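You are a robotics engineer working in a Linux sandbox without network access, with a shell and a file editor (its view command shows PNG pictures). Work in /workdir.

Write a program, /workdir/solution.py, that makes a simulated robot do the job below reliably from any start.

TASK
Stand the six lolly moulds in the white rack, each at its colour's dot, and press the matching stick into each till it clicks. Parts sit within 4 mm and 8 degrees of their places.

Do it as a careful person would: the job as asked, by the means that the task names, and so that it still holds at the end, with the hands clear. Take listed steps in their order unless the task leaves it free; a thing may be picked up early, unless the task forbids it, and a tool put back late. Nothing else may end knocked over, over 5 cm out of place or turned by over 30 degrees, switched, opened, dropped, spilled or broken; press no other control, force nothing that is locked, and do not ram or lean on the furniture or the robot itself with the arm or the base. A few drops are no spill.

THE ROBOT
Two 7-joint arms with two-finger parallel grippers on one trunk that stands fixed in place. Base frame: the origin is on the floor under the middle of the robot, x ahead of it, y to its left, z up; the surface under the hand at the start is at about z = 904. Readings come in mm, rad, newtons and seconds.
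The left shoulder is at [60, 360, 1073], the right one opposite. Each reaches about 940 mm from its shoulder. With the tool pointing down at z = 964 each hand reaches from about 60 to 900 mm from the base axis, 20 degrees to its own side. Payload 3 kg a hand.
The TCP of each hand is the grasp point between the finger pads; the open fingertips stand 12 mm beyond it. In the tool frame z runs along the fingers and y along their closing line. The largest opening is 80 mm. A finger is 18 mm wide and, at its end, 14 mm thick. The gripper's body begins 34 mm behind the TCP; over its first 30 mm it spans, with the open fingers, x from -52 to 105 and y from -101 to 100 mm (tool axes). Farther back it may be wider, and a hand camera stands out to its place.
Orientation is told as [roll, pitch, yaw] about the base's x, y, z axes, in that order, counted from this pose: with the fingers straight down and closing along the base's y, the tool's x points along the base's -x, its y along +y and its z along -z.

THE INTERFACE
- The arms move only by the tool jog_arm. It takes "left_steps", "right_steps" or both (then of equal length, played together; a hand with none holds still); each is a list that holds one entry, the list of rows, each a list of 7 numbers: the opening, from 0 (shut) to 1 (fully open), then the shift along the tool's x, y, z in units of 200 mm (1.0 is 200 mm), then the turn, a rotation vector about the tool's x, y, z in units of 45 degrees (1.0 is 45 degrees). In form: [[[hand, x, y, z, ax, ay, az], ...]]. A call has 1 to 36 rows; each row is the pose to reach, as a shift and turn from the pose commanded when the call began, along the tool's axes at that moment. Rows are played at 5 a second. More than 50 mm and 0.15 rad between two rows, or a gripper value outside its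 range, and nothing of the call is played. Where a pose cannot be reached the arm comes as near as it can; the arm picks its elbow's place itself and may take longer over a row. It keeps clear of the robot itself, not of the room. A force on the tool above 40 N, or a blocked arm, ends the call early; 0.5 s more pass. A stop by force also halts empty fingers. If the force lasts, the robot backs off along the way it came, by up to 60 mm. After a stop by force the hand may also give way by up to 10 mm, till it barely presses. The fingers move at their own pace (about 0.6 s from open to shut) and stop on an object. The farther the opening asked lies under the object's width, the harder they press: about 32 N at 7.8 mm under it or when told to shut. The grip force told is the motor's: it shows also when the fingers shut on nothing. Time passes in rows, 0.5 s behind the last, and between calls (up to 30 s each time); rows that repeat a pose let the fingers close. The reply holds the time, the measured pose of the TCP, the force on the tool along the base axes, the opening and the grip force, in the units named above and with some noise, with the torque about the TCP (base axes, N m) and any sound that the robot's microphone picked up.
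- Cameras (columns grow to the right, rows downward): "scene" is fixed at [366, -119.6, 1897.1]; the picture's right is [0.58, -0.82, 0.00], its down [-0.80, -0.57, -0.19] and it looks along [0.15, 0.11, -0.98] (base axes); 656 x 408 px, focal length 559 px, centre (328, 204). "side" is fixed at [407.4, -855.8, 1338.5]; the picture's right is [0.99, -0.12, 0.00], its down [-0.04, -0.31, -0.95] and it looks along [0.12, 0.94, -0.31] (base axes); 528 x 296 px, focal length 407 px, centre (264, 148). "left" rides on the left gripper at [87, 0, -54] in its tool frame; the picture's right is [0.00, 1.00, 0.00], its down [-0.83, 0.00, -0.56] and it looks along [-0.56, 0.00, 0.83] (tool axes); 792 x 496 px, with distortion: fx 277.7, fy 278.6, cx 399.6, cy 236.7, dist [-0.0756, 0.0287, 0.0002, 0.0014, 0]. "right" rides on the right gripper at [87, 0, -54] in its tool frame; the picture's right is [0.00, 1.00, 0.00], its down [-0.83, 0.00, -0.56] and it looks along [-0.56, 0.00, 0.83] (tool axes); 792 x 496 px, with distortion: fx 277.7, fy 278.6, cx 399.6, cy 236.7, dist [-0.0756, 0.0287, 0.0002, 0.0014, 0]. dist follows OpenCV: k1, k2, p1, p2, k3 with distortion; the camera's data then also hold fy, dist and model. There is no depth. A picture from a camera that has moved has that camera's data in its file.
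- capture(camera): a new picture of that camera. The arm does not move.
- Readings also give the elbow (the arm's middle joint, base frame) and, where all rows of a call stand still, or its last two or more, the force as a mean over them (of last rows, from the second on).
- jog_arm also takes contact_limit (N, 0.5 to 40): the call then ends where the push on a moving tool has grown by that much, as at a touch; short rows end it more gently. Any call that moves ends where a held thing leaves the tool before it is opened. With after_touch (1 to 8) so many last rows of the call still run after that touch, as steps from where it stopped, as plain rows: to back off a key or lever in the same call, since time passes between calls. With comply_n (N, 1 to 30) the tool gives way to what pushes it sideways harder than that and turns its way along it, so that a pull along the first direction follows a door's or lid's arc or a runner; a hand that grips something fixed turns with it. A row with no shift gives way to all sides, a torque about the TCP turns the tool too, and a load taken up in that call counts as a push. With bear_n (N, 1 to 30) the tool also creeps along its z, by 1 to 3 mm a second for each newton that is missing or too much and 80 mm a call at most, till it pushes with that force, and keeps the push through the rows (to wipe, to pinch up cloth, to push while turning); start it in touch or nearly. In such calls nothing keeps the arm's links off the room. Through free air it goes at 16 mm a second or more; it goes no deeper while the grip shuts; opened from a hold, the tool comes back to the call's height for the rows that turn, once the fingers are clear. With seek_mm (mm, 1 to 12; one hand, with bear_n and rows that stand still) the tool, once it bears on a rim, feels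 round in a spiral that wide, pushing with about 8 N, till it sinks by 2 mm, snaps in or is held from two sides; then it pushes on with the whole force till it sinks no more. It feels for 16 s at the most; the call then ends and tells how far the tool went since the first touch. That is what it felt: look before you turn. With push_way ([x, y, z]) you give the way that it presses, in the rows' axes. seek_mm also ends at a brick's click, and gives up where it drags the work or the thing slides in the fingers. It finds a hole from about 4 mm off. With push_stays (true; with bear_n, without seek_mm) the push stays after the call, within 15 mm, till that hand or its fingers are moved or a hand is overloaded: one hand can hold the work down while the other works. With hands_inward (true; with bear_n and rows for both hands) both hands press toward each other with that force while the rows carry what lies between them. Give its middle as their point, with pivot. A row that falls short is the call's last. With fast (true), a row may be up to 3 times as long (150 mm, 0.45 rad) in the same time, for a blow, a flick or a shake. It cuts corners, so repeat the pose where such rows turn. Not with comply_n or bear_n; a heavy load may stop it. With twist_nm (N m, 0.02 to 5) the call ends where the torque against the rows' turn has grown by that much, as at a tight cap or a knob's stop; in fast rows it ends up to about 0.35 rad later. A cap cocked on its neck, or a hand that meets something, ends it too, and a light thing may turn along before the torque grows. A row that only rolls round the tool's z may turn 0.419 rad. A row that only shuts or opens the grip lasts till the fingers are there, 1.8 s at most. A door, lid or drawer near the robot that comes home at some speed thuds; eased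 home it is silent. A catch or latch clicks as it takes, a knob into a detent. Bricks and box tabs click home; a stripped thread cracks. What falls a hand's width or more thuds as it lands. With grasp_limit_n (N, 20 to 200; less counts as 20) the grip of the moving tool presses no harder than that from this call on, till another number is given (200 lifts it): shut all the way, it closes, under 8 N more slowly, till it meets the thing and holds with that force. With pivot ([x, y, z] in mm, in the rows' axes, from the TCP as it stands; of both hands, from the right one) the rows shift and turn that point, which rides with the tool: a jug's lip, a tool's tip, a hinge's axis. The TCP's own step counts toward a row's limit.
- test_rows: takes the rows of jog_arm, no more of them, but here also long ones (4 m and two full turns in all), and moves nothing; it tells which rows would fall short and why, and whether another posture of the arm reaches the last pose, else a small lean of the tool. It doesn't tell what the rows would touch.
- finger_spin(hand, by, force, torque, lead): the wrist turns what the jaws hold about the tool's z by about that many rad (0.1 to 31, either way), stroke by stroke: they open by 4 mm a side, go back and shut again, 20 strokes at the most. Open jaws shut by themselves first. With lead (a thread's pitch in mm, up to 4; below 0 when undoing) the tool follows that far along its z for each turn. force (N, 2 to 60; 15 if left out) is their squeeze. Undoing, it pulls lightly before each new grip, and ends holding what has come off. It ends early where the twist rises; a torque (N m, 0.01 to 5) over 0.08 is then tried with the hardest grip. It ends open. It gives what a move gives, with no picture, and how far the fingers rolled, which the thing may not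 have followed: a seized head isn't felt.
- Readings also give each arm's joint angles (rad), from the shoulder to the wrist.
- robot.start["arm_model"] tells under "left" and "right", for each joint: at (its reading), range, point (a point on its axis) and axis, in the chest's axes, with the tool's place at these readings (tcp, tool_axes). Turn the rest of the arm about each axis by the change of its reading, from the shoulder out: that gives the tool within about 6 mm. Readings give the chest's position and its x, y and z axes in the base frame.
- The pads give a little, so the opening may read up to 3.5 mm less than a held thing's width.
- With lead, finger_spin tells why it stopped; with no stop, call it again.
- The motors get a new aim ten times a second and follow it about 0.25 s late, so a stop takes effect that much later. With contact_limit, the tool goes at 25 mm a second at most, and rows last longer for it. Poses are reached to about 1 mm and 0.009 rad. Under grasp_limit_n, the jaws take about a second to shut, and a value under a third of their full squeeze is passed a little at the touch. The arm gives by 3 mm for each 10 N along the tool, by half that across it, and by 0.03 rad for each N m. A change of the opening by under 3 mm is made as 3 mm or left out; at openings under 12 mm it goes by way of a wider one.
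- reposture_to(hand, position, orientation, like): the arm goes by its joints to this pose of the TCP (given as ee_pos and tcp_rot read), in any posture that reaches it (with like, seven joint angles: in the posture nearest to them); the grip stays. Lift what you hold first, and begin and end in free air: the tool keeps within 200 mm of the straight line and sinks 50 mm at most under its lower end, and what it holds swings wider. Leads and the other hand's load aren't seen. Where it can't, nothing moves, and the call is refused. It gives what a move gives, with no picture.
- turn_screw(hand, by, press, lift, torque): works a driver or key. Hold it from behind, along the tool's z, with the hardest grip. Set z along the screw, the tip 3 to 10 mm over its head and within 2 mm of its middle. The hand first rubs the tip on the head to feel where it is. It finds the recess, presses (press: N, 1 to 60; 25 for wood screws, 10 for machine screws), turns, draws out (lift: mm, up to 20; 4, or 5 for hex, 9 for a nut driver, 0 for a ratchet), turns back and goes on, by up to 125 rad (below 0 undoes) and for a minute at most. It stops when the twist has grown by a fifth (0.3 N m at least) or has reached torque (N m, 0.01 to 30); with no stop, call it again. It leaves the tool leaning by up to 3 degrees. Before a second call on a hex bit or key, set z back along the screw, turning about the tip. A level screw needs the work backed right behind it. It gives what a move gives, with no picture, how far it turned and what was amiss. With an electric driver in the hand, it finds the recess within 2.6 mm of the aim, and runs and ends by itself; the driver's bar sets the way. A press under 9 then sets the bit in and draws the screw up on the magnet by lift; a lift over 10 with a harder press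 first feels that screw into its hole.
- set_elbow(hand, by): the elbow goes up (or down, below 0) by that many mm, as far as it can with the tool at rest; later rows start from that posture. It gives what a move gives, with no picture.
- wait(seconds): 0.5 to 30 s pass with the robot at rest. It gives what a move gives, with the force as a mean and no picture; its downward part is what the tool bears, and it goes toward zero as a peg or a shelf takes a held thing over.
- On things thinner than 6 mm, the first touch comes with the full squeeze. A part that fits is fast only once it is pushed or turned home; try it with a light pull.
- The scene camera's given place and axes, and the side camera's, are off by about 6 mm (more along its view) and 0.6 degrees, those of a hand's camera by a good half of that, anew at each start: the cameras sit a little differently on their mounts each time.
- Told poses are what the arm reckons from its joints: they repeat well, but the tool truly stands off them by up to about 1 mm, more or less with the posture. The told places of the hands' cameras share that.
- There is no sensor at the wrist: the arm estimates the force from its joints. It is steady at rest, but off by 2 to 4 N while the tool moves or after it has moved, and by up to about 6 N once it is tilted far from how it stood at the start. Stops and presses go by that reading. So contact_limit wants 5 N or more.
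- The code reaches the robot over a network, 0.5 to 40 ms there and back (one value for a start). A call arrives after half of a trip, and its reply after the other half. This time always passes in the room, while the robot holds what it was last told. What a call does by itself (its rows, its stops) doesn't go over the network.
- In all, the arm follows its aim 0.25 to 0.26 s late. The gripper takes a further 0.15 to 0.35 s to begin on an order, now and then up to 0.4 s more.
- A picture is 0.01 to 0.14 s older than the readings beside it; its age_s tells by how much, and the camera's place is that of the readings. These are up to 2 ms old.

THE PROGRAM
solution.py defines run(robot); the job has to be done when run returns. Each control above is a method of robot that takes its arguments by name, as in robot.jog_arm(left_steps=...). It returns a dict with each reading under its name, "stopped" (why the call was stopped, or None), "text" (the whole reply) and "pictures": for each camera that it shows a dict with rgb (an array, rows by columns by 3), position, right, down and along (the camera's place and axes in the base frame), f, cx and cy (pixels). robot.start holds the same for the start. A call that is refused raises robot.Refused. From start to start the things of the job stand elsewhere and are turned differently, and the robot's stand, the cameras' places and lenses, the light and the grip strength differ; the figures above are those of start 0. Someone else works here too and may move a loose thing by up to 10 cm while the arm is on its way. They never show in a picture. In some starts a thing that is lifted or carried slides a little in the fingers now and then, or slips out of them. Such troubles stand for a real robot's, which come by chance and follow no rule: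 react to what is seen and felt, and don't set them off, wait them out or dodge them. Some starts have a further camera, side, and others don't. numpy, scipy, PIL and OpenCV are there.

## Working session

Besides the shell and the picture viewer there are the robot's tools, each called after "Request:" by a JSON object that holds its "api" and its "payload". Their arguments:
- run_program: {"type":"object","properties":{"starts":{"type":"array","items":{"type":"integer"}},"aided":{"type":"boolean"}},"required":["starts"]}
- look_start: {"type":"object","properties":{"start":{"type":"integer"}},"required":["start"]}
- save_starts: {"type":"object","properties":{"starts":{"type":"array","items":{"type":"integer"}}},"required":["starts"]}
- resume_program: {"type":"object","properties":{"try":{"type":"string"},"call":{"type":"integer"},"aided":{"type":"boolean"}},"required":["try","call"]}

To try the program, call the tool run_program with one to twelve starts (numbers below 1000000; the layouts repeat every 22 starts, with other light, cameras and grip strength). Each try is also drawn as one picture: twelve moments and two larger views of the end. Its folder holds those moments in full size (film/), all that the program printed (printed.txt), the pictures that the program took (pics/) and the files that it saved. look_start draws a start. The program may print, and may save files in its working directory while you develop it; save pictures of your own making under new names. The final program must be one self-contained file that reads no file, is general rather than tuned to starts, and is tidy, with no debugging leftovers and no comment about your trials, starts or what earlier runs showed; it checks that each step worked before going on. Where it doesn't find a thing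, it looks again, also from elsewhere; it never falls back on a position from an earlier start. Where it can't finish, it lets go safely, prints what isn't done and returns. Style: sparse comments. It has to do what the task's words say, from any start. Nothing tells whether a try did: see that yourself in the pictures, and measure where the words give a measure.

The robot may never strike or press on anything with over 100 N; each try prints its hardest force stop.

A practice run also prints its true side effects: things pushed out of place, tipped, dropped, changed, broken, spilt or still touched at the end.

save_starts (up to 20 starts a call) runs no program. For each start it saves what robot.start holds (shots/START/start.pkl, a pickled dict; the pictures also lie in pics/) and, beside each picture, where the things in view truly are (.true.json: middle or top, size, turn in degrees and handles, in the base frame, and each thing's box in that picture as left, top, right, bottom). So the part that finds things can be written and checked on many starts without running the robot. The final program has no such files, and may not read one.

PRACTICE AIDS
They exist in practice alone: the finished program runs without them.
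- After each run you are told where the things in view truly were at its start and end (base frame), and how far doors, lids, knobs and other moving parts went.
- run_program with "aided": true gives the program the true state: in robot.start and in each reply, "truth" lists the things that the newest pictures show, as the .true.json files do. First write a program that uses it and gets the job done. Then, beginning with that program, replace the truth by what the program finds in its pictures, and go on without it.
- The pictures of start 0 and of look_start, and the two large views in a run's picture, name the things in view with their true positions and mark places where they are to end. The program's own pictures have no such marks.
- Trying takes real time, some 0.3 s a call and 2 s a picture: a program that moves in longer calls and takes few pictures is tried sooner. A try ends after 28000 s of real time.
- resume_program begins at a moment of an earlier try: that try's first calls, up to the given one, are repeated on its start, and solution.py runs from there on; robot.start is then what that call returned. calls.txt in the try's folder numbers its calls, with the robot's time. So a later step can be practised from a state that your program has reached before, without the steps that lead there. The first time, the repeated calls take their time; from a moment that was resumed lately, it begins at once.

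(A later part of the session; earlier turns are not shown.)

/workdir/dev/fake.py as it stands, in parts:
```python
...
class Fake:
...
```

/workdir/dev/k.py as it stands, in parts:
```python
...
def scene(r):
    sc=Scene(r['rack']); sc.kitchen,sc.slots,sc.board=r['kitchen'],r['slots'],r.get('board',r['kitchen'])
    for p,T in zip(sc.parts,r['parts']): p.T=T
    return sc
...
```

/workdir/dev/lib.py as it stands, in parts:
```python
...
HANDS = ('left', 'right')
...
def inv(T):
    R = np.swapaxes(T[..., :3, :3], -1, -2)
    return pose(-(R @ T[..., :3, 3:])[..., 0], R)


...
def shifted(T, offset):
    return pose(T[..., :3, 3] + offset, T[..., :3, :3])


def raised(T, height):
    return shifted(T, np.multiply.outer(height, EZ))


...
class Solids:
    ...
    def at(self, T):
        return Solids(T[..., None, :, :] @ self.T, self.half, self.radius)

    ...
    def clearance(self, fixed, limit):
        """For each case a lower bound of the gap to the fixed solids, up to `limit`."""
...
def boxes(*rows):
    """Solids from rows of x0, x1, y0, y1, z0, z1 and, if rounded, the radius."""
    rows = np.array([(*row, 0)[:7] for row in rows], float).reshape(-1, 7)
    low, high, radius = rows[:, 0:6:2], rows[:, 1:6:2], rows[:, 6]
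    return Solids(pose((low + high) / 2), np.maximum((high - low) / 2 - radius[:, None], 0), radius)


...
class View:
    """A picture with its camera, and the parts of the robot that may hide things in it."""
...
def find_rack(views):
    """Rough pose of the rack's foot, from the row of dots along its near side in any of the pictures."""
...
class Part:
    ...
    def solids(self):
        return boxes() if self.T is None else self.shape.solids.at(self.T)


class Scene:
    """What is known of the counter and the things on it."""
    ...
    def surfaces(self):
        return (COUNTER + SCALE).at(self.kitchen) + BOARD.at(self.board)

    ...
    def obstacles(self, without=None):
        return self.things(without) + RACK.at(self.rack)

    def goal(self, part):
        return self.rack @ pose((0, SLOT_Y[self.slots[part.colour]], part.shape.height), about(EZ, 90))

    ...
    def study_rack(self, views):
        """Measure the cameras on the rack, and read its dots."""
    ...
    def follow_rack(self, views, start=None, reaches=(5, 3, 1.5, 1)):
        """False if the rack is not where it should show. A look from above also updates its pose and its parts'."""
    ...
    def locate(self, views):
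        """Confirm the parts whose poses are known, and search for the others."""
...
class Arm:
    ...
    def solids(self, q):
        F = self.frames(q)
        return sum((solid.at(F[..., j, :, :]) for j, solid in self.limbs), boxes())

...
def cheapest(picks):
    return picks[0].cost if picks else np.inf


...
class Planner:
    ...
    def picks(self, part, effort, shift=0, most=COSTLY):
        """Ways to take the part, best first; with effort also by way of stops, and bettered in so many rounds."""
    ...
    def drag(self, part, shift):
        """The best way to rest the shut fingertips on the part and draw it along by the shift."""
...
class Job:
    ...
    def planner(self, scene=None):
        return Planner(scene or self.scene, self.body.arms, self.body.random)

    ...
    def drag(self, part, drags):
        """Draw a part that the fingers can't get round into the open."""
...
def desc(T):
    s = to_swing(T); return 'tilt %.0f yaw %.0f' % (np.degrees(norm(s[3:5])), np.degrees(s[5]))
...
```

```bash
cd /workdir; cat src/d_arm.py src/z_debug.py; cat dev/lg.sh dev/odd.sh; for r in 034_start2007 034_start1017 034_start2003 034_start27; do echo == $r; grep -n "yellow\|DRAG\|refused\|TROUBLE\|dragged" runs/$r/log.txt | cut -c1-210 | head -24; done
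```

```text
# ---------------------------------------------------------------- arms

STRETCHED = 0.72    # the elbow joint's angle near the end of the arm's reach


def to_swing(T):
    """A tool pose as position, lean (a level rotation vector) and yaw."""
    q = Rotation.from_matrix(T[..., :3, :3].reshape(-1, 3, 3) @ TOOL_DOWN).as_quat(canonical=True)
    yaw = 2 * np.arctan2(q[:, 2], q[:, 3])
    lean = (Rotation.from_quat(q) * Rotation.from_rotvec(-yaw[:, None] * EZ)).as_rotvec()
    return np.concatenate([T[..., :3, 3], np.c_[lean[:, :2], yaw].reshape(T.shape[:-2] + (3,))], -1)


def from_swing(s):
    return pose(s[..., :3], turn(s[..., 3:] * (1, 1, 0)) @ turn(s[..., 3:] * EZ) @ TOOL_DOWN)


def limb(a, b, radius, side, width=0):
    half = np.array([width / 2, 0, norm(b - a) / 2])
    return Solids(pose((a + b + side * width) / 2, frame(b - a, side))[None], half[None], np.array([radius]))


class Arm:
    """An arm's kinematics; `track` moves the joints as little as possible, as the robot does."""

    def __init__(self, model, chest):
        self.at = np.array(model['at'])
        self.low, self.high = np.array(model['range']).T
        self.points = p = apply(chest, model['point'])
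        self.axes = a = unit(model['axis']) @ chest[:3, :3].T
        self.tool = chest @ pose(model['tcp'], frame(model['tool_axes'][2], model['tool_axes'][0]))
        self.twists = np.zeros((7, 4, 4))
        self.twists[:, :3, :3], self.twists[:, :3, 3] = np.cross(np.eye(3), a[:, None]), np.cross(p, a)
        self.side = np.sign(p[0, 1])
        flange, forearm = apply(self.tool, (0, 0, -207)), a[4] * np.sign(a[4] @ (p[3] - p[4]))
        self.limbs = ((2, limb(p[1], p[3], 68.0, a[3])), (4, limb(p[3], p[4], 62.0, a[5])),
                      (4, limb(p[4] + 170 * forearm, p[4], 48.0, -self.side * a[5], 82)),
                      (5, limb(p[4], flange, 52.0, a[5])),
                      (5, limb(flange, apply(self.tool, (0, 0, -245)), 48.0, a[5])))
        shoulder = p[0] * (1, -1, 1)
        self.keep_off = limb(shoulder - 300 * EZ, shoulder + 60 * EZ, 160.0, EX)    # round the other shoulder
        self.home = pose((330, 430 * self.side, COUNTER_HEIGHT + 290), TOOL_DOWN)
        self.rest = np.array([0, 0, 0, 2, 0, 1.4, 0])
        self.rest = self.reach(self.home[None], self.rest)[0][0]

    def in_range(self, tools):
        """A quick test: whether the outstretched arm would get its wrist to where these tool poses need it."""
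        p = self.points
        shoulder, wrist = apply(inv(tools), p[1]), apply(inv(self.tool), p[4])
        distance = np.hypot(norm(shoulder[:, :2]) - norm(wrist[:2]), shoulder[:, 2] - wrist[2])
        return distance < norm(p[3] - p[1]) + norm(p[4] - p[3]) - 4

    def frames(self, q):
        angle = (q - self.at)[..., None, None]
        F = np.eye(4) + np.sin(angle) * self.twists + (1 - np.cos(angle)) * (self.twists @ self.twists)
        for j in range(1, 7):
            F[..., j, :, :] = F[..., j - 1, :, :] @ F[..., j, :, :]
        return F

    def forward(self, q):
        return self.frames(q)[..., 6, :, :] @ self.tool

    def solids(self, q):
        F = self.frames(q)
        return sum((solid.at(F[..., j, :, :]) for j, solid in self.limbs), boxes())

    def step(self, q, goal):
        """The joints after one step toward the goal, and the error (mm) before it."""
        F = self.frames(q)
        T = F[..., 6, :, :] @ self.tool
        axes = (F[..., :3, :3] @ self.axes[..., None])[..., 0]
        points = (F[..., :3, :3] @ self.points[..., None])[..., 0] + F[..., :3, 3]
        J = np.concatenate([np.cross(axes, T[..., None, :3, 3] - points) / 300, axes], -1)
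        error = np.concatenate([(goal[..., :3, 3] - T[..., :3, 3]) / 300,
                                np.cross(T[..., :3, :3], goal[..., :3, :3], axis=-2).sum(-1) / 2], -1)
        change = J @ np.linalg.solve(np.swapaxes(J, -1, -2) @ J + 1e-3 * np.eye(6), error[..., None])
        return q + np.clip(change[..., 0], -0.5, 0.5), 300 * norm(error)

    def track(self, q, poses, slack=0.0):
        """Joints and their strain along ways of poses (way, step, 4, 4)."""
        q, joints, misses = np.broadcast_to(q, poses.shape[:-3] + (7,)), [], []
        for k in range(poses.shape[-3]):
            for _ in range(3):
                q, miss = self.step(q, poses[..., k, :, :])
            joints.append(q)
            misses.append(miss)
        joints = np.stack(joints, -2)
        return joints, np.where(np.stack(misses, -1) < 3, self.strain(joints, slack), np.inf)

    def leeway(self, q):
        """How far each joint is from the ends of its range; a stretched elbow counts as an end."""
        leeway = np.minimum(q - self.low, self.high - q) - 0.08
        leeway[..., 3] = np.minimum(leeway[..., 3], q[..., 3] - STRETCHED)
        return leeway

    def strain(self, q, slack):
        leeway = self.leeway(q)
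        return np.where(leeway.min(-1) > -slack, (np.maximum(1 - leeway / 0.45, 0) ** 2).sum(-1), np.inf)

    def swing(self, T):
        """The swing of a pose, with the yaw that keeps the last joint in its range."""
        s = to_swing(T)
        out = s[..., :2] - self.points[0, :2]
        middle = np.arctan2(out[..., 1], out[..., 0]) - (
            self.low[6] + self.high[6]) / 2 * np.sign(self.axes[6] @ self.tool[:3, 2])
        s[..., 5] = middle + (s[..., 5] - middle + np.pi) % (2 * np.pi) - np.pi
        return s

    def reach(self, goals, q):
        """Joints and strain at each goal, going there directly from the posture q."""
        start, end = self.swing(self.forward(q)), self.swing(goals)
        for s in np.linspace(0, 1, 8)[1:]:
            q = self.step(np.broadcast_to(q, (len(goals), 7)), from_swing(start + s * (end - start)))[0]
        q, strain = self.track(q, goals[:, None])
        return q[:, 0], strain[:, 0]


import pickle, time
np.set_printoptions(precision=1, suppress=True, linewidth=200)
LOG, KEPT, T0, TROUBLES = [], [], time.time(), []
def note(job, *a):
    line = '%d %s' % (job.body.state['time'], ' '.join(str(x) for x in a))
    LOG.append(line)
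    open('log.txt', 'a').write(line + '\n')
def trace(body, hand, rows, options):
    s = body.state
    body.calls = getattr(body, 'calls', 0) + 1
    open('log.txt', 'a').write('      . %.1f %s n%d %s e%s F%s g%.1f %s %s\n' % (s['time'], hand[0], len(rows), rows[-1][:3, 3].round(), (body.tool(hand) - rows[-1])[:3, 3], np.array(s[hand + '_wrist_force']), body.gap(hand), (s['stopped'] or '')[:90] + ' '.join('!!' + l[:160] for l in s.get('text', '').split('\n') if 'leant' in l or 'reach' in l), s.get('heard') or ('' if isinstance(options, dict) else np.abs(options).max().round(2))))
def trace_posture(body, hand, ideal, room, sway):
    open('log.txt', 'a').write('      . drift %.2f room %.0f sway %.0f\n' % (np.abs(ideal - body.joints(hand)).max(), room, sway))
def desc(T):
    s = to_swing(T); return 'tilt %.0f yaw %.0f' % (np.degrees(norm(s[3:5])), np.degrees(s[5]))
def offset(A, B):
    return np.r_[B[:3, 3] - A[:3, 3], np.degrees(rotvec(B[:3, :3] @ A[:3, :3].T))]
def keep(job, kind, views, part=None, T=None):
    sc = job.scene
    rec = dict(kind=kind, time=job.body.state['time'], part=part and sc.parts.index(part), T=T, rack=sc.rack, kitchen=sc.kitchen, board=sc.board, slots=sc.slots,
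               parts=[p.T for p in sc.parts], load=job.load and (job.load.hand, job.load.hold, job.load.width),
               truth=TRUTH.copy(), state={k: v for k, v in job.body.state.items() if k not in ('pictures', 'text', 'arm_model')},
               views=[] if kind == 'check' else [dict(name=v.name, jpg=cv2.imencode('.png', v.rgb)[1] if False else cv2.imencode('.jpg', v.rgb[..., ::-1], [cv2.IMWRITE_JPEG_QUALITY, 97, cv2.IMWRITE_JPEG_SAMPLING_FACTOR, 0x111111])[1], gap=v.gap, told=v.told, focal=v.focal, centre=v.centre, dist=v.dist,
                           offset=v.mount.offset, white=v.mount.white, robot=(v.robot.T, v.robot.half, v.robot.radius)) for v in views])
    if part is not None and part.name in TRUTH and kind != 'check':
        t = TRUTH[part.name]; open('log.txt', 'a').write('        true err %s tilt %.0f/%s\n' % (T[:3, 3] - t['centre'], np.degrees(np.arccos(np.clip(T[2, 2], -1, 1))), t.get('tilt')))
    with open('kept.pkl', 'ab') as f: pickle.dump(rec, f)
def DEBUG_STOP(job):
    TROUBLES.append(1); return len(TROUBLES) >= MAXT
def finish(job):
    print('sim %d real %d cpu %d' % (job.body.state['time'], time.time() - T0, time.process_time()))
MAXT = 12
TRUTH = {}
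_run = run
def run(robot):
    class Spy:
        def __getattr__(self, name): return getattr(robot, name)
        def capture(self, camera):
            r = robot.capture(camera=camera)
            for t in r.get('truth', []): TRUTH[t['name'].replace('lolly ', '')] = t
            return r
    _run(Spy())
#!/bin/bash
grep -v '^      \.' /workdir/runs/$1/log.txt | awk '/true err/{sub(/true err/,"T"); printf " |%s", $0; next}{printf "\n%s", $0}' | sed 's/  */ /g; s/\[ /[/g' | cut -c1-${2:-150}
#!/bin/bash
# anomalies of a run number
for d in /workdir/runs/$1_*; do echo "== $(basename $d): takes $(grep -c ' take ' $d/log.txt) surveys $(grep -c ' survey ' $d/log.txt)"
grep -E '!!|refused|TROUBLE|thud|passed its limit|blocked|True$|DRAG|dragged|crack' $d/log.txt | grep -v ' press ' | sed 's/  */ /g' | cut -c1-${2:-170}
grep -E 'lowered' $d/log.txt | awk '($3>2.5||$3<-3||$4!=0||$5!=0)' | sed 's/  */ /g'
grep -E ' press ' $d/log.txt | grep False | sed 's/  */ /g'
grep -E 'survey' $d/log.txt | grep "'" | sed 's/  */ /g'
done
== 034_start2007
15:30 pressing? yellow mould inf inf
69:167 TROUBLE the right hand has lost its load
84:201 pressing? yellow mould inf inf
88:235 take yellow mould right cost 41.9 tilt 36 yaw 89 DRAG [  0. -50.  -0.] op 0
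93:242   dragged [864.   29.6 940.2] [0.3, 5.1, 6.6]
96:244   dragged [864.    3.6 940.5] [0.1, 5.1, 4.8]
114:279 pressing? yellow mould 19.5 21.5
118:309 take yellow mould right cost 19.5 tilt 30 yaw -142 [  0.  -15.3 -19.6] w 39.0 op 68
127:324 take yellow mould right cost 16.6 tilt 29 yaw -154 [  0.  -14.3 -26.9] w 39.0 op 58
131:334 take yellow mould right cost 15.5 tilt 30 yaw -146 [  0.  -15.2 -31.9] w 39.0 op 54
150:372 take yellow mould left cost 4.7 tilt 28 yaw 0 [ 0.  -8.5 21. ] w 39.0 op 51
169:408 take yellow mould right cost 0.0 tilt 0 yaw 130 [ 0.  0. 30.] w 23.0 op 35
296:636   refused 0.028729982912718804 -35.878953968079074
299:638   refused 0.053916109400949264 -36.42938978010933
300:638 TROUBLE there is no free way with the orange mould
408:788 take yellow stick right cost 0.0 tilt 0 yaw 90 [ 0.  0. 36.] w 12.0 op 24
460:854 TROUBLE the left hand has lost its load
490:930 TROUBLE the right hand has lost its load
== 034_start1017
15:30 pressing? yellow mould inf inf
163:353   refused 0.0 -32.5503685558609
166:355   refused 0.0466602680033167 -34.74071599327608
167:355 TROUBLE there is no free way with the orange mould
192:404 pressing? yellow mould inf inf
195:436   refused inf 0.0
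197:442 take yellow mould right cost 48.8 tilt 47 yaw -104 DRAG [ -0.2 -80.   -0. ] op 0
202:448   dragged [871.1  16.7 937.7] [3.9, 3.5, 5.7]
205:450   dragged [870.7 -10.4 937.6] [2.0, 1.1, 6.3]
208:452   dragged [871.1 -37.6 937.7] [-1.4, -0.6, 5.1]
227:489 pressing? yellow mould 15.9 19.6
231:507 take yellow mould right cost 15.9 tilt 28 yaw -155 [  0.  -15.3 -12.2] w 39.0 op 67
240:521 take yellow mould right cost 12.8 tilt 29 yaw -153 [  0.  -15.9 -10.5] w 39.0 op 54
244:531 take yellow mould right cost 11.6 tilt 27 yaw -159 [  0.  -15.6 -27.9] w 39.0 op 51
263:572 take yellow mould left cost 4.5 tilt 43 yaw 140 [ 0.  -8.5 30. ] w 39.0 op 51
282:605 take yellow mould right cost 0.0 tilt 0 yaw -20 [ 0.  0. 30.] w 23.0 op 35
382:716 take yellow stick right cost 0.0 tilt 0 yaw 90 [ 0.  0. 36.] w 12.0 op 24
== 034_start2003
15:30 pressing? yellow mould 30.5 30.9
19:64 take yellow mould right cost 22.8 tilt 27 yaw 91 DRAG [  6.6 -24.1   0. ] op 0
24:70   dragged [819.7  75.  938.6] [2.0, 3.6, 5.1]
42:105 pressing? yellow mould 15.0 15.3
44:136 take yellow mould right cost 15.0 tilt 28 yaw -138 [  0.  -14.4 -30.9] w 39.0 op 55
50:141 TROUBLE the fingers missed the yellow mould
70:179 pressing? yellow mould inf inf
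74:215 take yellow mould right cost 32.2 tilt 43 yaw -168 DRAG [ 13.1 -48.2   0. ] op 0
79:220   dragged [834.4  66.8 939.7] [2.4, 2.9, 6.4]
82:222   dragged [841.2  42.4 940.1] [2.3, 2.7, 5.7]
103:263 pressing? yellow mould 10.5 10.3
217:453 take yellow mould right cost 10.6 tilt 25 yaw -156 [  0.  -14.4 -32. ] w 39.0 op 50
237:494 take yellow mould right cost 5.3 tilt 28 yaw -50 [ 0.  -8.5  5. ] w 39.0 op 51
257:529 take yellow mould left cost 0.0 tilt 0 yaw -10 [ 0.  0. 30.] w 23.0 op 35
395:700 take yellow stick right cost 0.0 tilt 0 yaw 91 [ 0.  0. 36.] w 12.0 op 24
471:789 TROUBLE the left hand has lost its load
== 034_start27
17:31 pressing? yellow mould inf inf
101:230 TROUBLE the purple mould is not where it was
118:266 pressing? yellow mould inf inf
122:304 take yellow mould right cost 42.6 tilt 47 yaw -102 DRAG [  0.1 -50.   -0. ] op 0
127:310   dragged [869.5  20.4 937.6] [1.4, 4.8, 5.3]
130:312   dragged [869.5  -4.6 937.5] [2.1, 3.4, 6.5]
148:350 pressing? yellow mould 18.7 19.5
152:379 take yellow mould right cost 18.7 tilt 30 yaw -144 [  0.  -15.1 -22.6] w 39.0 op 66
161:394 take yellow mould right cost 15.9 tilt 30 yaw -149 [  0.  -15.2 -26.6] w 39.0 op 59
165:405 take yellow mould right cost 15.9 tilt 30 yaw -144 [  0.  -15.6 -27.2] w 39.0 op 56
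186:449 take yellow mould left cost 4.6 tilt 43 yaw 160 [ 0.  -8.5 21. ] w 39.0 op 51
206:485 take yellow mould right cost 0.0 tilt 0 yaw 10 [ 0.  0. 30.] w 23.0 op 35
261:589 TROUBLE there is no free way to the purple mould
277:645 TROUBLE there is no free way to the purple mould
295:708 TROUBLE there is no free way to the purple mould
309:767 TROUBLE there is no free way to the purple mould
350:870 take yellow stick right cost 0.0 tilt 0 yaw 90 [ 0.  0. 36.] w 12.0 op 24
443:993 TROUBLE the right hand has lost its load
476:1059 TROUBLE the right hand has lost its load
523:1145 TROUBLE the left hand has lost its load
```

```bash
cd /workdir; cat dev/t_2007.py; ls runs/037_start2029/pics | head -40 | tr '\n' ' '; ls runs/037_start2029/pics | wc -l; sed -n 128,180p runs/037_start2029/calls.txt | tr '\n' ';'; cat src/c_wparts.py
```

```text
import sys,json,glob,resource,time,pickle
from k import *
import fake
from PIL import Image
np.set_printoptions(precision=1,suppress=True,linewidth=200)
run='033_start2007'; j=Job(fake.Fake(5))
def load(lo,hi):
    views=[]
    for f in sorted(glob.glob(f'/workdir/runs/{run}/pics/*.png')):
        n=int(f.split('/')[-1][:3]); name=f.split('_')[-1][:-4]
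        if not lo<=n<=hi: continue
        p=json.load(open(f[:-4]+'.json')); p['rgb']=np.array(Image.open(f).convert('RGB'))
        views.append(View(name,p,j.body.mounts[name],boxes(),80 if name in HANDS else 0))
    return views
V=load(1,27); j.scene=sc=Scene(find_rack(V)); sc.study_rack(V)
y=sc.parts[2]
v=load(290,290)[0]; print(v.tool, desc(v.tool))
T0=pose((876,28,914),about(EZ,150)@MOULD.rests[0])
best=best_of(sc.fit(y,pose((876,28,914),R),[v]) for R in MOULD.lying([0],15)); print(best)
cv2.imwrite('/workdir/v/a.png',v.rgb[...,::-1])
pickle.dump(dict(rack=sc.rack,kitchen=sc.kitchen,board=sc.board,slots=sc.slots,T=best.T,tool=v.tool),open('/tmp/y2007.pkl','wb'))
000_left.json 000_left.png 000_right.json 000_right.png 000_scene.json 000_scene.png 000_side.json 000_side.png 004_left.json 004_left.png 006_left.json 006_left.png 009_left.json 009_left.png 012_left.json 012_left.png 015_scene.json 015_scene.png 017_right.json 017_right.png 019_right.json 019_right.png 022_right.json 022_right.png 024_right.json 024_right.png 029_right.json 029_right.png 035_right.json 035_right.png 039_right.json 039_right.png 046_right.json 046_right.png 052_right.json 052_right.png 054_right.json 054_right.png 061_right.json 061_right.png 248
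128 382.4 s jog_arm;129 382.4 s capture;130 387.4 s jog_arm;131 388.3 s jog_arm;132 389.6 s jog_arm;133 423.1 s jog_arm;134 427.7 s jog_arm;135 427.7 s capture;136 429.8 s reposture_to;137 433.5 s jog_arm;138 433.5 s capture;139 436.2 s jog_arm;140 436.2 s capture;141 438.0 s reposture_to;142 440.6 s jog_arm;143 440.6 s capture;144 443.7 s jog_arm;145 443.7 s capture;146 445.9 s jog_arm;147 445.9 s capture;148 448.4 s jog_arm;149 448.4 s capture;150 449.9 s reposture_to;151 452.6 s jog_arm;152 452.6 s capture;153 455.8 s jog_arm;154 455.8 s capture;155 487.6 s reposture_to;156 490.7 s jog_arm;157 494.5 s jog_arm;158 494.5 s capture;159 498.0 s jog_arm;160 498.0 s capture;161 500.6 s jog_arm;162 500.6 s capture;163 502.0 s reposture_to;164 504.5 s jog_arm;165 504.5 s capture;166 507.9 s jog_arm;167 507.9 s capture;168 510.0 s jog_arm;169 510.1 s capture;170 512.6 s jog_arm;171 512.6 s capture;172 515.2 s jog_arm;173 515.2 s capture;174 518.5 s jog_arm;175 518.6 s capture;176 550.1 s reposture_to;177 553.5 s jog_arm;178 557.4 s jog_arm;179 557.4 s capture;180 561.2 s jog_arm;# ---------------------------------------------------------------- the parts

VOXEL = 4.0
FREE, LEVEL = (30, 30, 30, 0.5, 0.5, 0.5), (5, 5, 0.3, 0.005, 0.005, 0.2)


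def colour_evidence(views, images, solids, points):
    """The free points that show coloured and, for each colour, how well the pictures agree that they have it."""
    labels, colours = np.full((len(views), len(points)), -1, np.int8), np.arange(6)[:, None, None]
    for view, image, row in zip(views, images, labels):
        pixels = view.project(points)
        seen = view.inside(pixels)
        column, line = np.round(pixels[seen]).astype(int).T
        row[seen] = image[line, column]
    some = np.flatnonzero((labels == colours).sum(1).max(0) >= 2)
    some = some[solids.distance(points[some]) > 1]
    labels, points = labels[:, some], points[some]
    for view, row in zip(views, labels):
        row[~view.shows(points, solids)] = -1
    hits = (labels == colours).sum(1)
    misses = (labels == 6).sum(0) + 0.3 * (hits.sum(0) - hits)
    return points, (hits / (hits + 2 * misses + 0.7) * (hits >= 2)).T


def colour_clouds(views, solids, points):
    """For each colour, the points that have it in nearly all pictures which show them, and their evidence."""
    tints = (np.stack([cv2.dilate(tint, np.ones((2, 2))) for tint in view.tints]) for view in views)
    images = [np.where(tint.max(0) > 0.5, tint.argmax(0), 6).astype(np.int8) for tint in tints]
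    pieces = [colour_evidence(views, images, solids, some) for some in np.array_split(points, 40)]
    points, evidence = map(np.vstack, zip(*pieces))
    return [(points[column > 0.5], column[column > 0.5]) for column in evidence.T]


def heaps(points, evidence):
    """The connected heaps among grid points, strongest first."""
    if not len(points):
        return []
    cells = np.round((points - points.min(0)) / VOXEL).astype(int)
    filled = np.zeros(cells.max(0) + 1, bool)
    filled[tuple(cells.T)] = True
    label = ndimage.label(filled, np.ones((3, 3, 3)))[0][tuple(cells.T)]
    mass = np.bincount(label, evidence - 0.45)
    return [(points[label == k], evidence[label == k]) for k in np.argsort(-mass)[:4] if mass[k] > 10]


def guesses(shape, points, evidence):
    """Unlike poses in which the shape fills the heap and leaves little of it around."""
    weights = (evidence - 0.45) ** 2
    middle = np.average(points, 0, weights)
    corner = np.round((middle - points[0]) / VOXEL) * VOXEL + points[0] - 30 * VOXEL
    cells = np.round((points - corner) / VOXEL).astype(int)
    within = ((cells >= 0) & (cells <= 60)).all(1)
    volume = np.zeros((61, 61, 61), np.float32)
    volume[tuple(cells[within].T)] = evidence[within] ** 2
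    strides, shifts = np.array([61 * 61, 61, 1]), grid(*[np.arange(-3, 4)] * 3).reshape(-1, 3)
    shifts = shifts[norm(shifts) < 3.5]
    long = np.linalg.eigh(np.cov(points.T, aweights=weights))[1][:, 2]
    ways = unit(np.random.default_rng(0).normal(size=(260, 3)))
    ways = np.vstack([ways[np.abs(ways @ long) > 0.8], long, -long])
    leaning = (frame(ways, (0.6, 0.8, 0.01))[:, None] @ about(EZ, np.arange(0, 180, 22.5))).reshape(-1, 3, 3)
    for R in (leaning, shape.lying(slice(None), 10)):
        score = 0
        for probes, sign in ((shape.core, 1), (shape.shell, -1)):
            cells = np.round((probes - shape.core.mean(0)) @ R.transpose(0, 2, 1) / VOXEL).astype(int) + 30
            score = score + sign * volume.ravel()[(cells @ strides)[..., None] + shifts @ strides].mean(1)
        poses = pose(corner + (30 + shifts[score.argmax(1)]) * VOXEL - R @ shape.core.mean(0), R)
        score = score.max(1)
        for _ in range(3):
            best = poses[score.argmax()]
            score[(R[:, :, 2] @ best[:3, 2] > 0.85) & (np.abs(R[:, :, 0] @ best[:3, 0]) > 0.8)] = -9
            yield best


def near_rim(view, T):
    """The edge behind which a close camera looks into the dark of a mould."""
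    ends = apply(T, [(0, 0, 40), (0, 0, -40)])
    toward = view.pose[:3, 3] - ends[0]
    if norm(toward) > 170 or unit(toward) @ T[:3, 2] < 0.15:
        return np.zeros((0, 3)), np.zeros((0, 2))
    points, normals = outline(view, [MOUTH], T, 2)
    near = normals @ unit(np.diff(view.project(ends), axis=0)[0]) > 0.6
    return points[near], normals[near]


def best_of(fits):
    return max(fits, key=lambda fit: fit.agreement, default=Fit(None, 0.0, 0))


class Part:
    def __init__(self, shape, colour):
        self.shape, self.colour, self.name = shape, colour, '%s %s' % (COLOURS[colour], shape.name)
        self.T, self.clicked, self.doubted, self.tries = None, False, False, 0
        self.detours = []   # holds that have led to a stop instead of the goal

    def solids(self):
        return boxes() if self.T is None else self.shape.solids.at(self.T)


class Scene:
    """What is known of the counter and the things on it."""

    def __init__(self, rack):
        self.anchor(rack)
        self.slots = None   # for each colour its slot in the rack
        self.snags = []     # tool poses at which something went wrong
        self.parts = [Part(shape, colour) for shape in (MOULD, STICK) for colour in range(6)]

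    def anchor(self, rack):
        self.rack = rack
        self.kitchen = self.board = rack @ inv(RACK_ON_BOARD)

    def partner(self, part):
        return self.parts[self.parts.index(part) - 6]

    def surfaces(self):
        return (COUNTER + SCALE).at(self.kitchen) + BOARD.at(self.board)

    def things(self, without=None):
        return sum((part.solids() for part in self.parts if part is not without),
                   NEIGHBOURS.at(self.kitchen) + HOLDERS.at(self.board))

    def obstacles(self, without=None):
        return self.things(without) + RACK.at(self.rack)

    def goal(self, part):
        return self.rack @ pose((0, SLOT_Y[self.slots[part.colour]], part.shape.height), about(EZ, 90))

    def in_place(self, part, slack=1.0):
        if part.T is None:
            return False
        distance, angle = apart(self.goal(part), np.stack([part.T, part.T @ HALF_TURN]))
        return distance[0] < 4 * slack and angle.min() < np.radians(8) * slack

    def socketed(self, part):
        """Whether the part stands in a holder or in the rack, where it jams if it is turned."""
        sockets = HOLDERS.at(self.board) + RACK.at(self.rack)
        return part.T[2, 2] > 0.97 and sockets.distance(apply(part.T, [(0, 0, -34)]))[0] < 3

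    def done(self, part):
        return self.in_place(part) and (part.shape is MOULD or part.clicked)

    def study_rack(self, views):
        """Measure the cameras on the rack, and read its dots."""
        rack = find_rack(views)
        if rack is not None and apart(rack, self.rack)[0] > 25:
            self.anchor(rack)
        self.anchor(calibrate(views, self.rack, self.things()))
        balance_white(views, self.rack, self.things())
        self.slots = read_dots(views, self.rack, self.things())

    def follow_rack(self, views, start=None, reaches=(5, 3, 1.5, 1)):
        """False if the rack is not where it should show. A look from above also updates its pose and its parts'."""
        start, solids = self.rack if start is None else start, self.things()
        fit = refine(lambda T, reach: [edges for view in views for edges in rack_edges(view, T, solids, reach)],
                     start, (reaches[0], reaches[0], 0.01, 1e-4, 1e-4, reaches[0] / 200), start, reaches)
        eyes = apply(inv(start), [view.pose[:3, 3] for view in views]) - (0, 0, RACK_TOP)
        if fit.agreement > 0.4 and fit.seen > 40 and (eyes[:, 2] > 1.2 * np.abs(eyes[:, 0])).any():
            for part in filter(self.in_place, self.parts):
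                part.T = fit.T @ inv(self.rack) @ part.T
            self.rack = fit.T
            if apart(self.board @ RACK_ON_BOARD, self.rack)[0] > 12:
                self.board = self.rack @ inv(RACK_ON_BOARD)
        return fit.agreement > 0.25 or fit.seen < 80

    def fit(self, part, T, views, spread=FREE, axes=None, reaches=(6, 4, 2, 2)):
        solids, alike = self.obstacles(part), self.partner(part).solids()

        def edges_at(now, reach):
            found = []
            for view in views:
                eye = view.pose[:3, 3]
                lines = [(*outline(view, part.shape.pieces, now, 4), view.tints[part.colour], 16)]
                if part.shape is MOULD:
                    lines.append((*near_rim(view, now), view.darkness, 0))
                for points, normals, belongs, run in lines:
                    shown = view.shows(points, solids) & ~alike.hide(eye, 2 * points - eye)
                    if shown.sum() >= 6:
                        found.append(Edges(view, points[shown], normals[shown], belongs, reach, run))
            return found

        return refine(edges_at, T, spread, pose(T[:3, 3]) if axes is None else axes, reaches)

    def missing(self, part, views):
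        """Whether the pictures show the part's place without its colour."""
        points, solids, tints = apply(part.T, part.shape.core), self.obstacles(part).grown(5), []
        for view in views:
            pixels = view.project(points)
            tints.extend(sample(view.tints[part.colour], pixels)[view.shows(points, solids) & view.inside(pixels, 30)])
        return len(tints) > 40 and np.mean(tints) < 0.04

    def measure(self, part, view):
        """The part's pose from one close picture; it may have shifted or turned, or lie the other way round."""
        spread, R = (3, 3, 0.5, 0.012, 0.012, 0.08), part.T[:3, :3]
        best = self.fit(part, part.T, [view], spread, reaches=(4, 3, 2, 1.5))
        turns = np.array([*(about(EZ, [-18, 0, 18, 180]) @ R), R @ about(EX, 180)])
        starts = pose(part.T[:3, 3] + grid([-9, 0, 9], [-9, 0, 9], [0]).reshape(-1, 1, 3), turns).reshape(-1, 4, 4)
        moved = best_of(self.fit(part, T, [view], spread) for T in starts if best.agreement < 0.62)
        return self.settled(part, moved, [view]) if moved.agreement > best.agreement + 0.14 else best

    def in_hand(self, part, T, view, play):
        """The pose of the held part. A slide or a turn needs clear evidence, above all if the part is seen end-on."""
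        def fit(start, shift, angle):
            return self.fit(part, start, [view], (shift, 0.4, shift, 0.01 + play / 2, angle, 0.01 + play), view.tool,
                            (2 * shift + 1, shift + 1, 2, 1.5))

        down = unit(view.tool[:3, :3] @ (-view.tool[2, :3] * (1, 0, 1)) + 1e-6)
        best = fit(T, 1 + 10 * play, 0.01 + play)
        end_on = abs(unit(view.pose[:3, 3] - T[:3, 3]) @ T[:3, 2]) > 0.9
        slides = [0], np.outer((5, 11, 17, 23, 30), down), 0.1, 0.7
        squeezes = [0], np.outer((-16, -8, 8, 16, 24, 32), T[:3, 2]), 0.12, 8 * play
        turns = (-45, -30, -16, -7, 7, 16, 30, 45), np.outer((0, 9, 19), down), 0.17 - play, 0.5 + 2.5 * play
        for angles, shifts, margin, doubt in (slides, squeezes, turns):
            if best.agreement < (min(doubt, 0.28) if end_on else doubt):
                turned = view.tool @ pose(R=about(EY, angles)) @ inv(view.tool) @ T
                found = best_of(fit(shifted(start, shift), 3, 0.01 if len(angles) == 1 else 0.08)
                                for start in turned for shift in shifts)
                best = found if found.agreement > best.agreement + margin else best
        return best

    def settled(self, part, fit, views):
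        """The fit, bettered by letting the part rest as it would on a level surface, if the pictures agree."""
        ups = part.shape.ups(fit.T)
        up = ups[ups[:, 2].argmax()]
        if up[2] < np.cos(np.radians(12)):
            return fit
        T = pose(fit.T[:3, 3], turn(np.cross(up, EZ)) @ fit.T[:3, :3])
        gap = self.surfaces().distance(apply(T, part.shape.corners)).min()
        lands = gap < (3.5 if T[2, 2] > 0.9 else 10)
        resting = self.fit(part, raised(T, -gap * lands), views, LEVEL[:2] + (0.3 if lands else 3,) + LEVEL[3:])
        return resting if resting.agreement > fit.agreement - (0.12 if gap < -1.5 else 0.04) else fit

    def plausible(self, part, fit):
        if fit.agreement < 0.4 or fit.seen < 30:
            return False
        corners, partner = apply(fit.T, part.shape.corners), self.partner(part)
        sunk = -NEIGHBOURS.at(self.kitchen).distance(apply(fit.T, part.shape.core)).min()
        borne = (self.surfaces() + self.obstacles(part)).distance(corners).min() < 8
        return borne and sunk < 10 and (partner.T is None or norm(partner.T[:3, 3] - fit.T[:3, 3]) > 18)

    def search(self, part, heap, views):
        best = best_of(self.fit(part, T, views, reaches=(9, 7, 4, 2)) for T in guesses(part.shape, *heap))
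        if best.agreement < 0.25:
            return best
        turns = np.array([np.eye(3), about(EX, 180), about(EZ, 45), about(EZ, 90), about(EZ, 135)])
        return self.settled(part, best_of(self.fit(part, T, views) for T in best.T @ pose(R=turns)), views)

    def locate(self, views):
        """Confirm the parts whose poses are known, and search for the others."""
        self.confirm(views, 0.45)
        if all(part.T is not None for part in self.parts):
            return
        points = grid(np.arange(-380, 300, VOXEL), np.arange(-440, 440, VOXEL), np.arange(3, 145, VOXEL))
        clouds = colour_clouds(views, self.obstacles(), points.reshape(-1, 3) + self.kitchen[:3, 3])
        for least in (0.55, 0.4):
            for part in self.parts:
                if part.T is None:
                    points, evidence = clouds[part.colour]
                    free = (self.obstacles() + self.partner(part).solids().grown(4)).distance(points) > 1
                    fits = (self.search(part, heap, views) for heap in heaps(points[free], evidence[free]))
                    best = best_of(fit for fit in fits if self.plausible(part, fit))
                    part.T = best.T if best.agreement > least else None
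        self.confirm(views, 0.35)

    def confirm(self, views, least):
        for part in self.parts[::-1]:
            if part.shape is MOULD and self.in_place(self.partner(part), 3):
                part.T = self.goal(part)
            elif part.T is not None:
                fit = self.settled(part, self.fit(part, part.T, views, (8, 8, 8, 0.2, 0.2, 0.2)), views)
                part.T = fit.T if fit.agreement > least else None
                if part.shape is MOULD and self.in_place(part, 1.5):
                    part.T = self.goal(part)
            part.clicked &= self.in_place(part)
```

```bash
cd /workdir/dev; cat > t_2029.py <<'E'
import sys,json,glob,resource,time,pickle
from k import *
import fake
from PIL import Image
np.set_printoptions(precision=1,suppress=True,linewidth=200)
run='037_start2029'; j=Job(fake.Fake(5))
def load(lo,hi):
    views=[]
    for f in sorted(glob.glob(f'/workdir/runs/{run}/pics/*.png')):
        n=int(f.split('/')[-1][:3]); name=f.split('_')[-1][:-4]
        if not lo<=n<=hi: continue
        p=json.load(open(f[:-4]+'.json')); p['rgb']=np.array(Image.open(f).convert('RGB'))
        views.append(View(name,p,j.body.mounts[name],boxes(),80 if name in HANDS else 0))
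    return views
print(sorted(f.split('/')[-1][:-4] for f in glob.glob(f'/workdir/runs/{run}/pics/*.png')))
V=load(1,25); j.scene=sc=Scene(find_rack(V)); sc.study_rack(V); sc.locate(V)
print('rack',sc.rack[:3,3],np.degrees(np.arctan2(sc.rack[1,0],sc.rack[0,0])))
for p in sc.parts: print(p.name,None if p.T is None else (p.T[:3,3],p.T[:3,2]*10))
out=[dict(rack=sc.rack,kitchen=sc.kitchen,board=sc.board,slots=sc.slots,parts=[p.T for p in sc.parts])]
for p in sc.parts[:6]:
    if p.colour!=2: p.T=sc.goal(p)
for lo,hi in ((135,154),(158,175),(179,197),(200,218),(221,239)):
    V=load(lo,hi); sc.follow_rack(V); sc.locate(V); y=sc.parts[2]
    print(lo,len(V),sc.rack[:3,3],y.T[:3,3],np.degrees(np.arctan2(y.T[1,2],y.T[0,2])))
    out.append(dict(rack=sc.rack,kitchen=sc.kitchen,board=sc.board,slots=sc.slots,parts=[p.T for p in sc.parts]))
pickle.dump(out,open('/tmp/s2029.pkl','wb'))
E
OMP_NUM_THREADS=1 python t_2029.py
```

```text
['000_left', '000_right', '000_scene', '000_side', '004_left', '006_left', '009_left', '012_left', '015_scene', '017_right', '019_right', '022_right', '024_right', '029_right', '035_right', '039_right', '046_right', '052_right', '054_right', '061_right', '066_right', '070_right', '078_right', '082_right', '086_right', '092_right', '096_right', '100_right', '107_right', '111_right', '114_right', '120_right', '124_right', '126_right', '135_left', '139_left', '141_left', '149_right', '153_right', '155_right', '162_left', '165_left', '167_left', '170_left', '172_scene', '174_right', '176_right', '179_right', '181_right', '186_left', '188_left', '190_left', '193_left', '195_scene', '197_right', '199_right', '201_right', '203_right', '208_left', '210_left', '212_left', '215_left', '218_scene', '220_right', '222_right', '224_right', '226_right', '231_left', '233_left',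 '235_left', '238_left', '240_scene', '242_right', '244_right', '246_right', '248_right', '253_left', '255_left', '257_left', '260_left', '262_scene', '264_right', '266_right', '268_right', '270_right', '275_left', '277_left', '279_left', '282_left', '284_scene', '286_right', '288_right', '290_right', '292_right', '295_right', '300_right', '302_right', '310_right', '315_right', '317_right', '324_right', '329_right', '331_right', '339_right', '343_right', '346_right', '352_right', '356_right', '358_right', '366_right', '370_right', '373_right', '379_right', '383_right', '386_right', '394_left', '396_left', '398_left', '400_left', '402_scene', '405_right', '407_right', '409_right', '411_right']
rack [ 703.9 -145.4  913.9] -0.0519764548231117
red mould (array([ 813.3, -172.4,  953.6]), array([-0.,  0., 10.]))
orange mould (array([ 840.9, -388. ,  921.8]), array([  0.8, -10. ,   0.3]))
yellow mould (array([878. ,  78.5, 913.5]), array([4.9, 8.7, 0.4]))
green mould (array([ 813.4, -226.5,  953.7]), array([-0., -0., 10.]))
blue mould (array([ 813.5, -118.3,  953.7]), array([-0.,  0., 10.]))
purple mould (array([908.6, -59.7, 921.6]), array([10. , -0.5,  0.3]))
red stick (array([ 631.9, -233. ,  929.4]), array([ 0.2,  9.8, -2.1]))
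orange stick (array([516.6,  72.6, 919.2]), array([ 7.7,  6. , -2.1]))
yellow stick (array([ 583.3, -280.8,  964.9]), array([ 0.,  0., 10.]))
green stick (array([584.2, -63.8, 964.5]), array([ 0.,  0., 10.]))
blue stick (array([ 583.6, -172.5,  964.7]), array([ 0.,  0., 10.]))
purple stick (array([ 583.5, -118.2,  964.7]), array([ 0.,  0., 10.]))Traceback (most recent call last):
  File "/workdir/dev/t_2029.py", line 24, in <module>
    print(lo,len(V),sc.rack[:3,3],y.T[:3,3],np.degrees(np.arctan2(y.T[1,2],y.T[0,2])))
                                  ~~~^^^^^^
TypeError: 'NoneType' object is not subscriptable
```

View /workdir/runs/037_start2026/film.png

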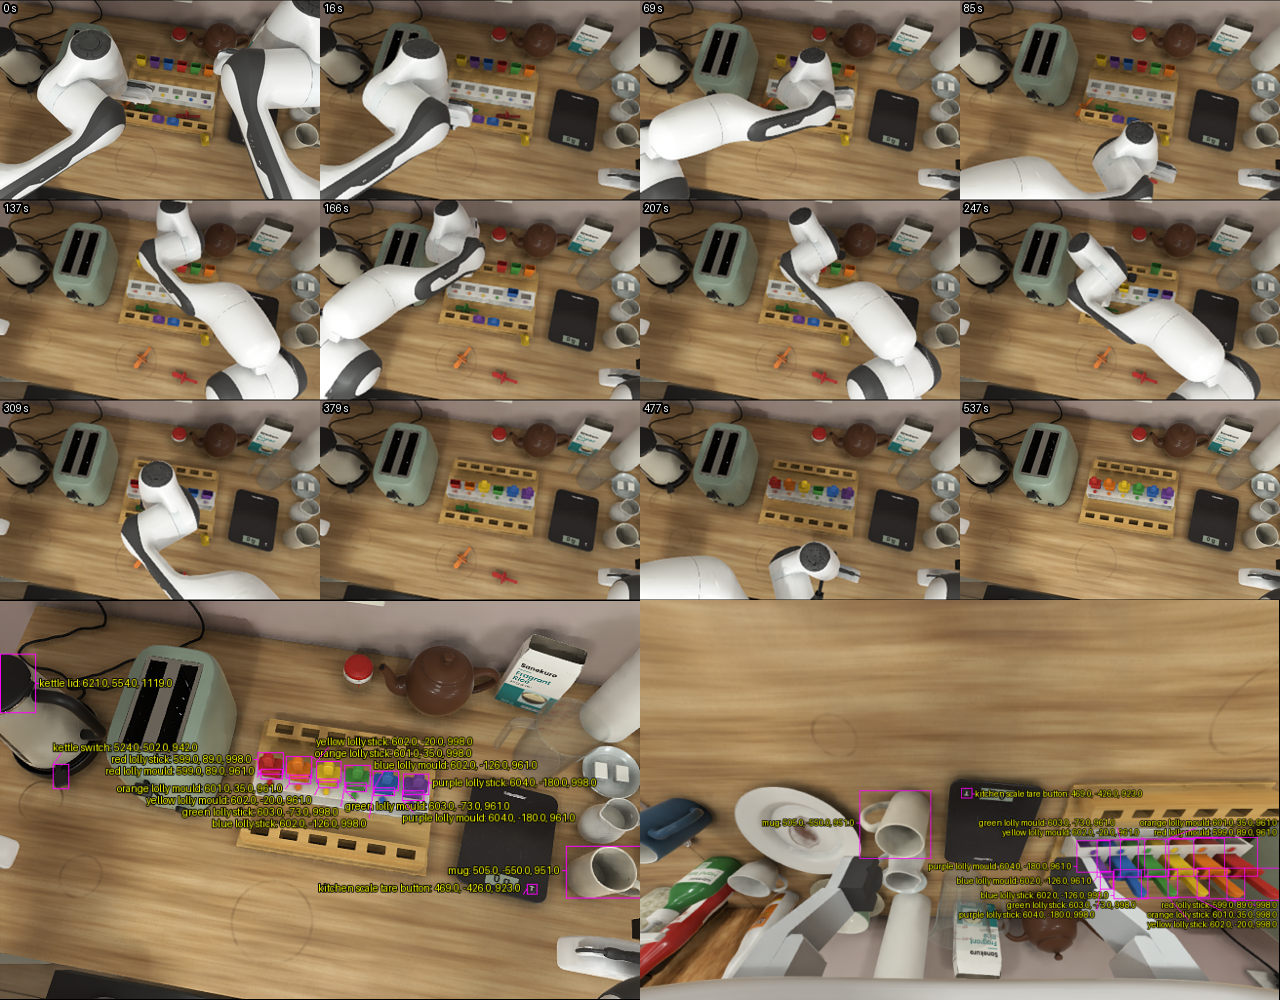

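```bash
cd /workdir/dev; sed -i 's/for lo,hi in .*/for lo,hi in ((162,181),(186,203),(208,226),(231,248),(253,270),(275,292)):/; /^print(sorted/d; /^for p in sc.parts: print/d' t_2029.py; OMP_NUM_THREADS=1 python t_2029.py
cat > t_2029b.py <<'E'
from k import *
import fake,time
np.set_printoptions(precision=1,suppress=True,linewidth=200)
S=pickle.load(open('/tmp/s2029.pkl','rb'))
def job(i,seed=0):
    j=Job(fake.Fake(5)); j.scene=scene(S[i]); j.body.random=np.random.default_rng(seed); return j
if __name__=='__main__':
  for i in eval(sys.argv[1]):
    j=job(i,i); sc=j.scene; y=sc.parts[2]; pl=j.planner()
    for sh in ((0,-25),(0,-50),(0,-80),(6.5,-24),(13,-48),(21,-77),(25,-43),(35,-35)):
        t=time.process_time(); shift=np.array([*sh,0.]); d=pl.drag(y,shift)
        ways=raised(shifted(y.T,shift*np.linspace(0,1,12)[:,None]),3); sunk=-y.shape.solids.at(ways).clearance(sc.obstacles(y)+sc.surfaces(),0).min()
        print(i,sh,'%.1f'%d.cost,d.hand,desc(d.tool),(inv(y.T)@d.tool)[:3,3],'sunk %.1f'%sunk,'take %.1f'%cheapest(pl.picks(y,20,shift,400)),'%.0fs'%(time.process_time()-t),flush=True)
E
(OMP_NUM_THREADS=1 python t_2029b.py "[0,2]" > /tmp/a.txt &) ; OMP_NUM_THREADS=1 python t_2029b.py "[1,3]"; sleep 20; cat /tmp/a.txt
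```

```text
rack [ 703.9 -145.4  913.9] -0.0519764548231117
162 9 [ 703.7 -144.5  913.9] [877.9  79.  913.4] 60.56454340520229
186 9 [ 703.9 -144.7  913.9] [878.1  78.6 913.5] 60.49627807386059
208 9 [ 703.9 -144.7  913.9] [877.9  78.5 913.5] 60.57090612560236
231 9 [ 704.  -144.9  913.9] [878.5  78.8 912.3] 60.41431018669841
253 9 [ 704.  -144.6  913.9] [878.3  78.9 913.5] 60.4459430174351
275 9 [ 703.9 -144.7  913.9] [878.   78.4 913.5] 60.404419525842414
1 (0, -25) 63.8 right tilt 40 yaw 88 [  1.7 -29.5 -29.4] sunk -0.0 take 99.0 14s
1 (0, -50) 63.1 right tilt 40 yaw 90 [  0.9 -29.6 -28.3] sunk -0.0 take 21.2 10s
1 (0, -80) 48.4 right tilt 40 yaw 87 [  2.5 -29.4 -29.5] sunk -0.0 take 20.0 10s
1 (6.5, -24) 93.4 right tilt 35 yaw 88 [ -1.2 -29.6 -27.2] sunk -0.0 take 159.0 8s
1 (13, -48) 104.0 right tilt 36 yaw 85 [ -0.3 -29.6 -27.9] sunk -0.0 take 38.9 9s
1 (21, -77) 147.6 right tilt 41 yaw 88 [  1.8 -29.3 -29.4] sunk -0.0 take 68.7 10s
1 (25, -43) 271.4 right tilt 37 yaw 68 [  0.4 -29.8 -29.7] sunk -0.0 take inf 9s
1 (35, -35) 736.5 right tilt 43 yaw 68 [ -0.9 -30.5 -31.5] sunk -0.0 take inf 9s
3 (0, -25) 72.3 right tilt 40 yaw 90 [  2.1 -29.5 -29.2] sunk -0.0 take 89.1 13s
3 (0, -50) 83.4 right tilt 39 yaw 86 [  4.3 -29.6 -29.1] sunk -0.0 take 20.7 9s
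3 (0, -80) 65.8 right tilt 40 yaw 90 [  1.5 -29.6 -29. ] sunk -0.0 take 22.7 10s
3 (6.5, -24) 74.8 right tilt 37 yaw 86 [  0.3 -29.5 -27.2] sunk -0.0 take 115.5 9s
3 (13, -48) 99.3 right tilt 38 yaw 86 [  1.7 -29.4 -29.1] sunk -0.0 take 39.7 9s
3 (21, -77) 122.2 right tilt 36 yaw 86 [ -0.2 -29.5 -27.8] sunk -0.0 take 29.9 9s
3 (25, -43) 267.8 right tilt 37 yaw 75 [  1.  -29.6 -29.6] sunk -0.0 take inf 9s
3 (35, -35) 706.8 right tilt 42 yaw 66 [ -0.3 -30.4 -31.9] sunk -0.0 take inf 10s
0 (0, -25) 27.0 right tilt 47 yaw -104 [ 10.8 -27.8 -33.1] sunk -0.0 take 100.2 14s
0 (0, -50) 81.7 right tilt 45 yaw -108 [ 10.7 -27.7 -30. ] sunk -0.0 take 20.7 9s
0 (0, -80) 62.5 right tilt 36 yaw 95 [ -2.8 -29.8 -26.7] sunk -0.0 take 70.1 10s
0 (6.5, -24) 42.1 right tilt 44 yaw -108 [ 11.8 -27.6 -33. ] sunk -0.0 take 97.5 8s
0 (13, -48) 56.4 right tilt 44 yaw -107 [ 15.5 -28.1 -33. ] sunk -0.0 take 92.5 8s
0 (21, -77) 93.3 right tilt 46 yaw -106 [ 12.6 -27.8 -32.7] sunk -0.0 take 103.0 9s
0 (25, -43) 202.6 right tilt 37 yaw 83 [ -0.1 -29.8 -28.3] sunk -0.0 take 134.3 10s
0 (35, -35) 416.0 right tilt 54 yaw -109 [  4.5 -28.4 -36.5] sunk -0.0 take inf 8s
2 (0, -25) 89.0 right tilt 37 yaw 88 [  2.1 -29.6 -28.3] sunk -0.0 take 134.7 14s
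2 (0, -50) 60.8 right tilt 39 yaw 89 [  1.4 -29.5 -29. ] sunk -0.0 take 23.1 11s
2 (0, -80) 49.3 right tilt 40 yaw 88 [  1.8 -29.4 -29.5] sunk -0.0 take 20.5 10s
2 (6.5, -24) 79.0 right tilt 41 yaw 88 [  1.7 -29.4 -29.6] sunk -0.0 take 200.9 9s
2 (13, -48) 100.0 right tilt 36 yaw 86 [  0.7 -29.6 -27.9] sunk -0.0 take 103.9 9s
2 (21, -77) 132.3 right tilt 36 yaw 86 [ -0.  -29.6 -28. ] sunk -0.0 take 28.8 9s
2 (25, -43) 262.1 right tilt 36 yaw 67 [  1.2 -29.7 -30.2] sunk -0.0 take inf 7s
2 (35, -35) 748.4 right tilt 44 yaw 60 [  0.4 -30.4 -32.5] sunk -0.0 take inf 10s
```

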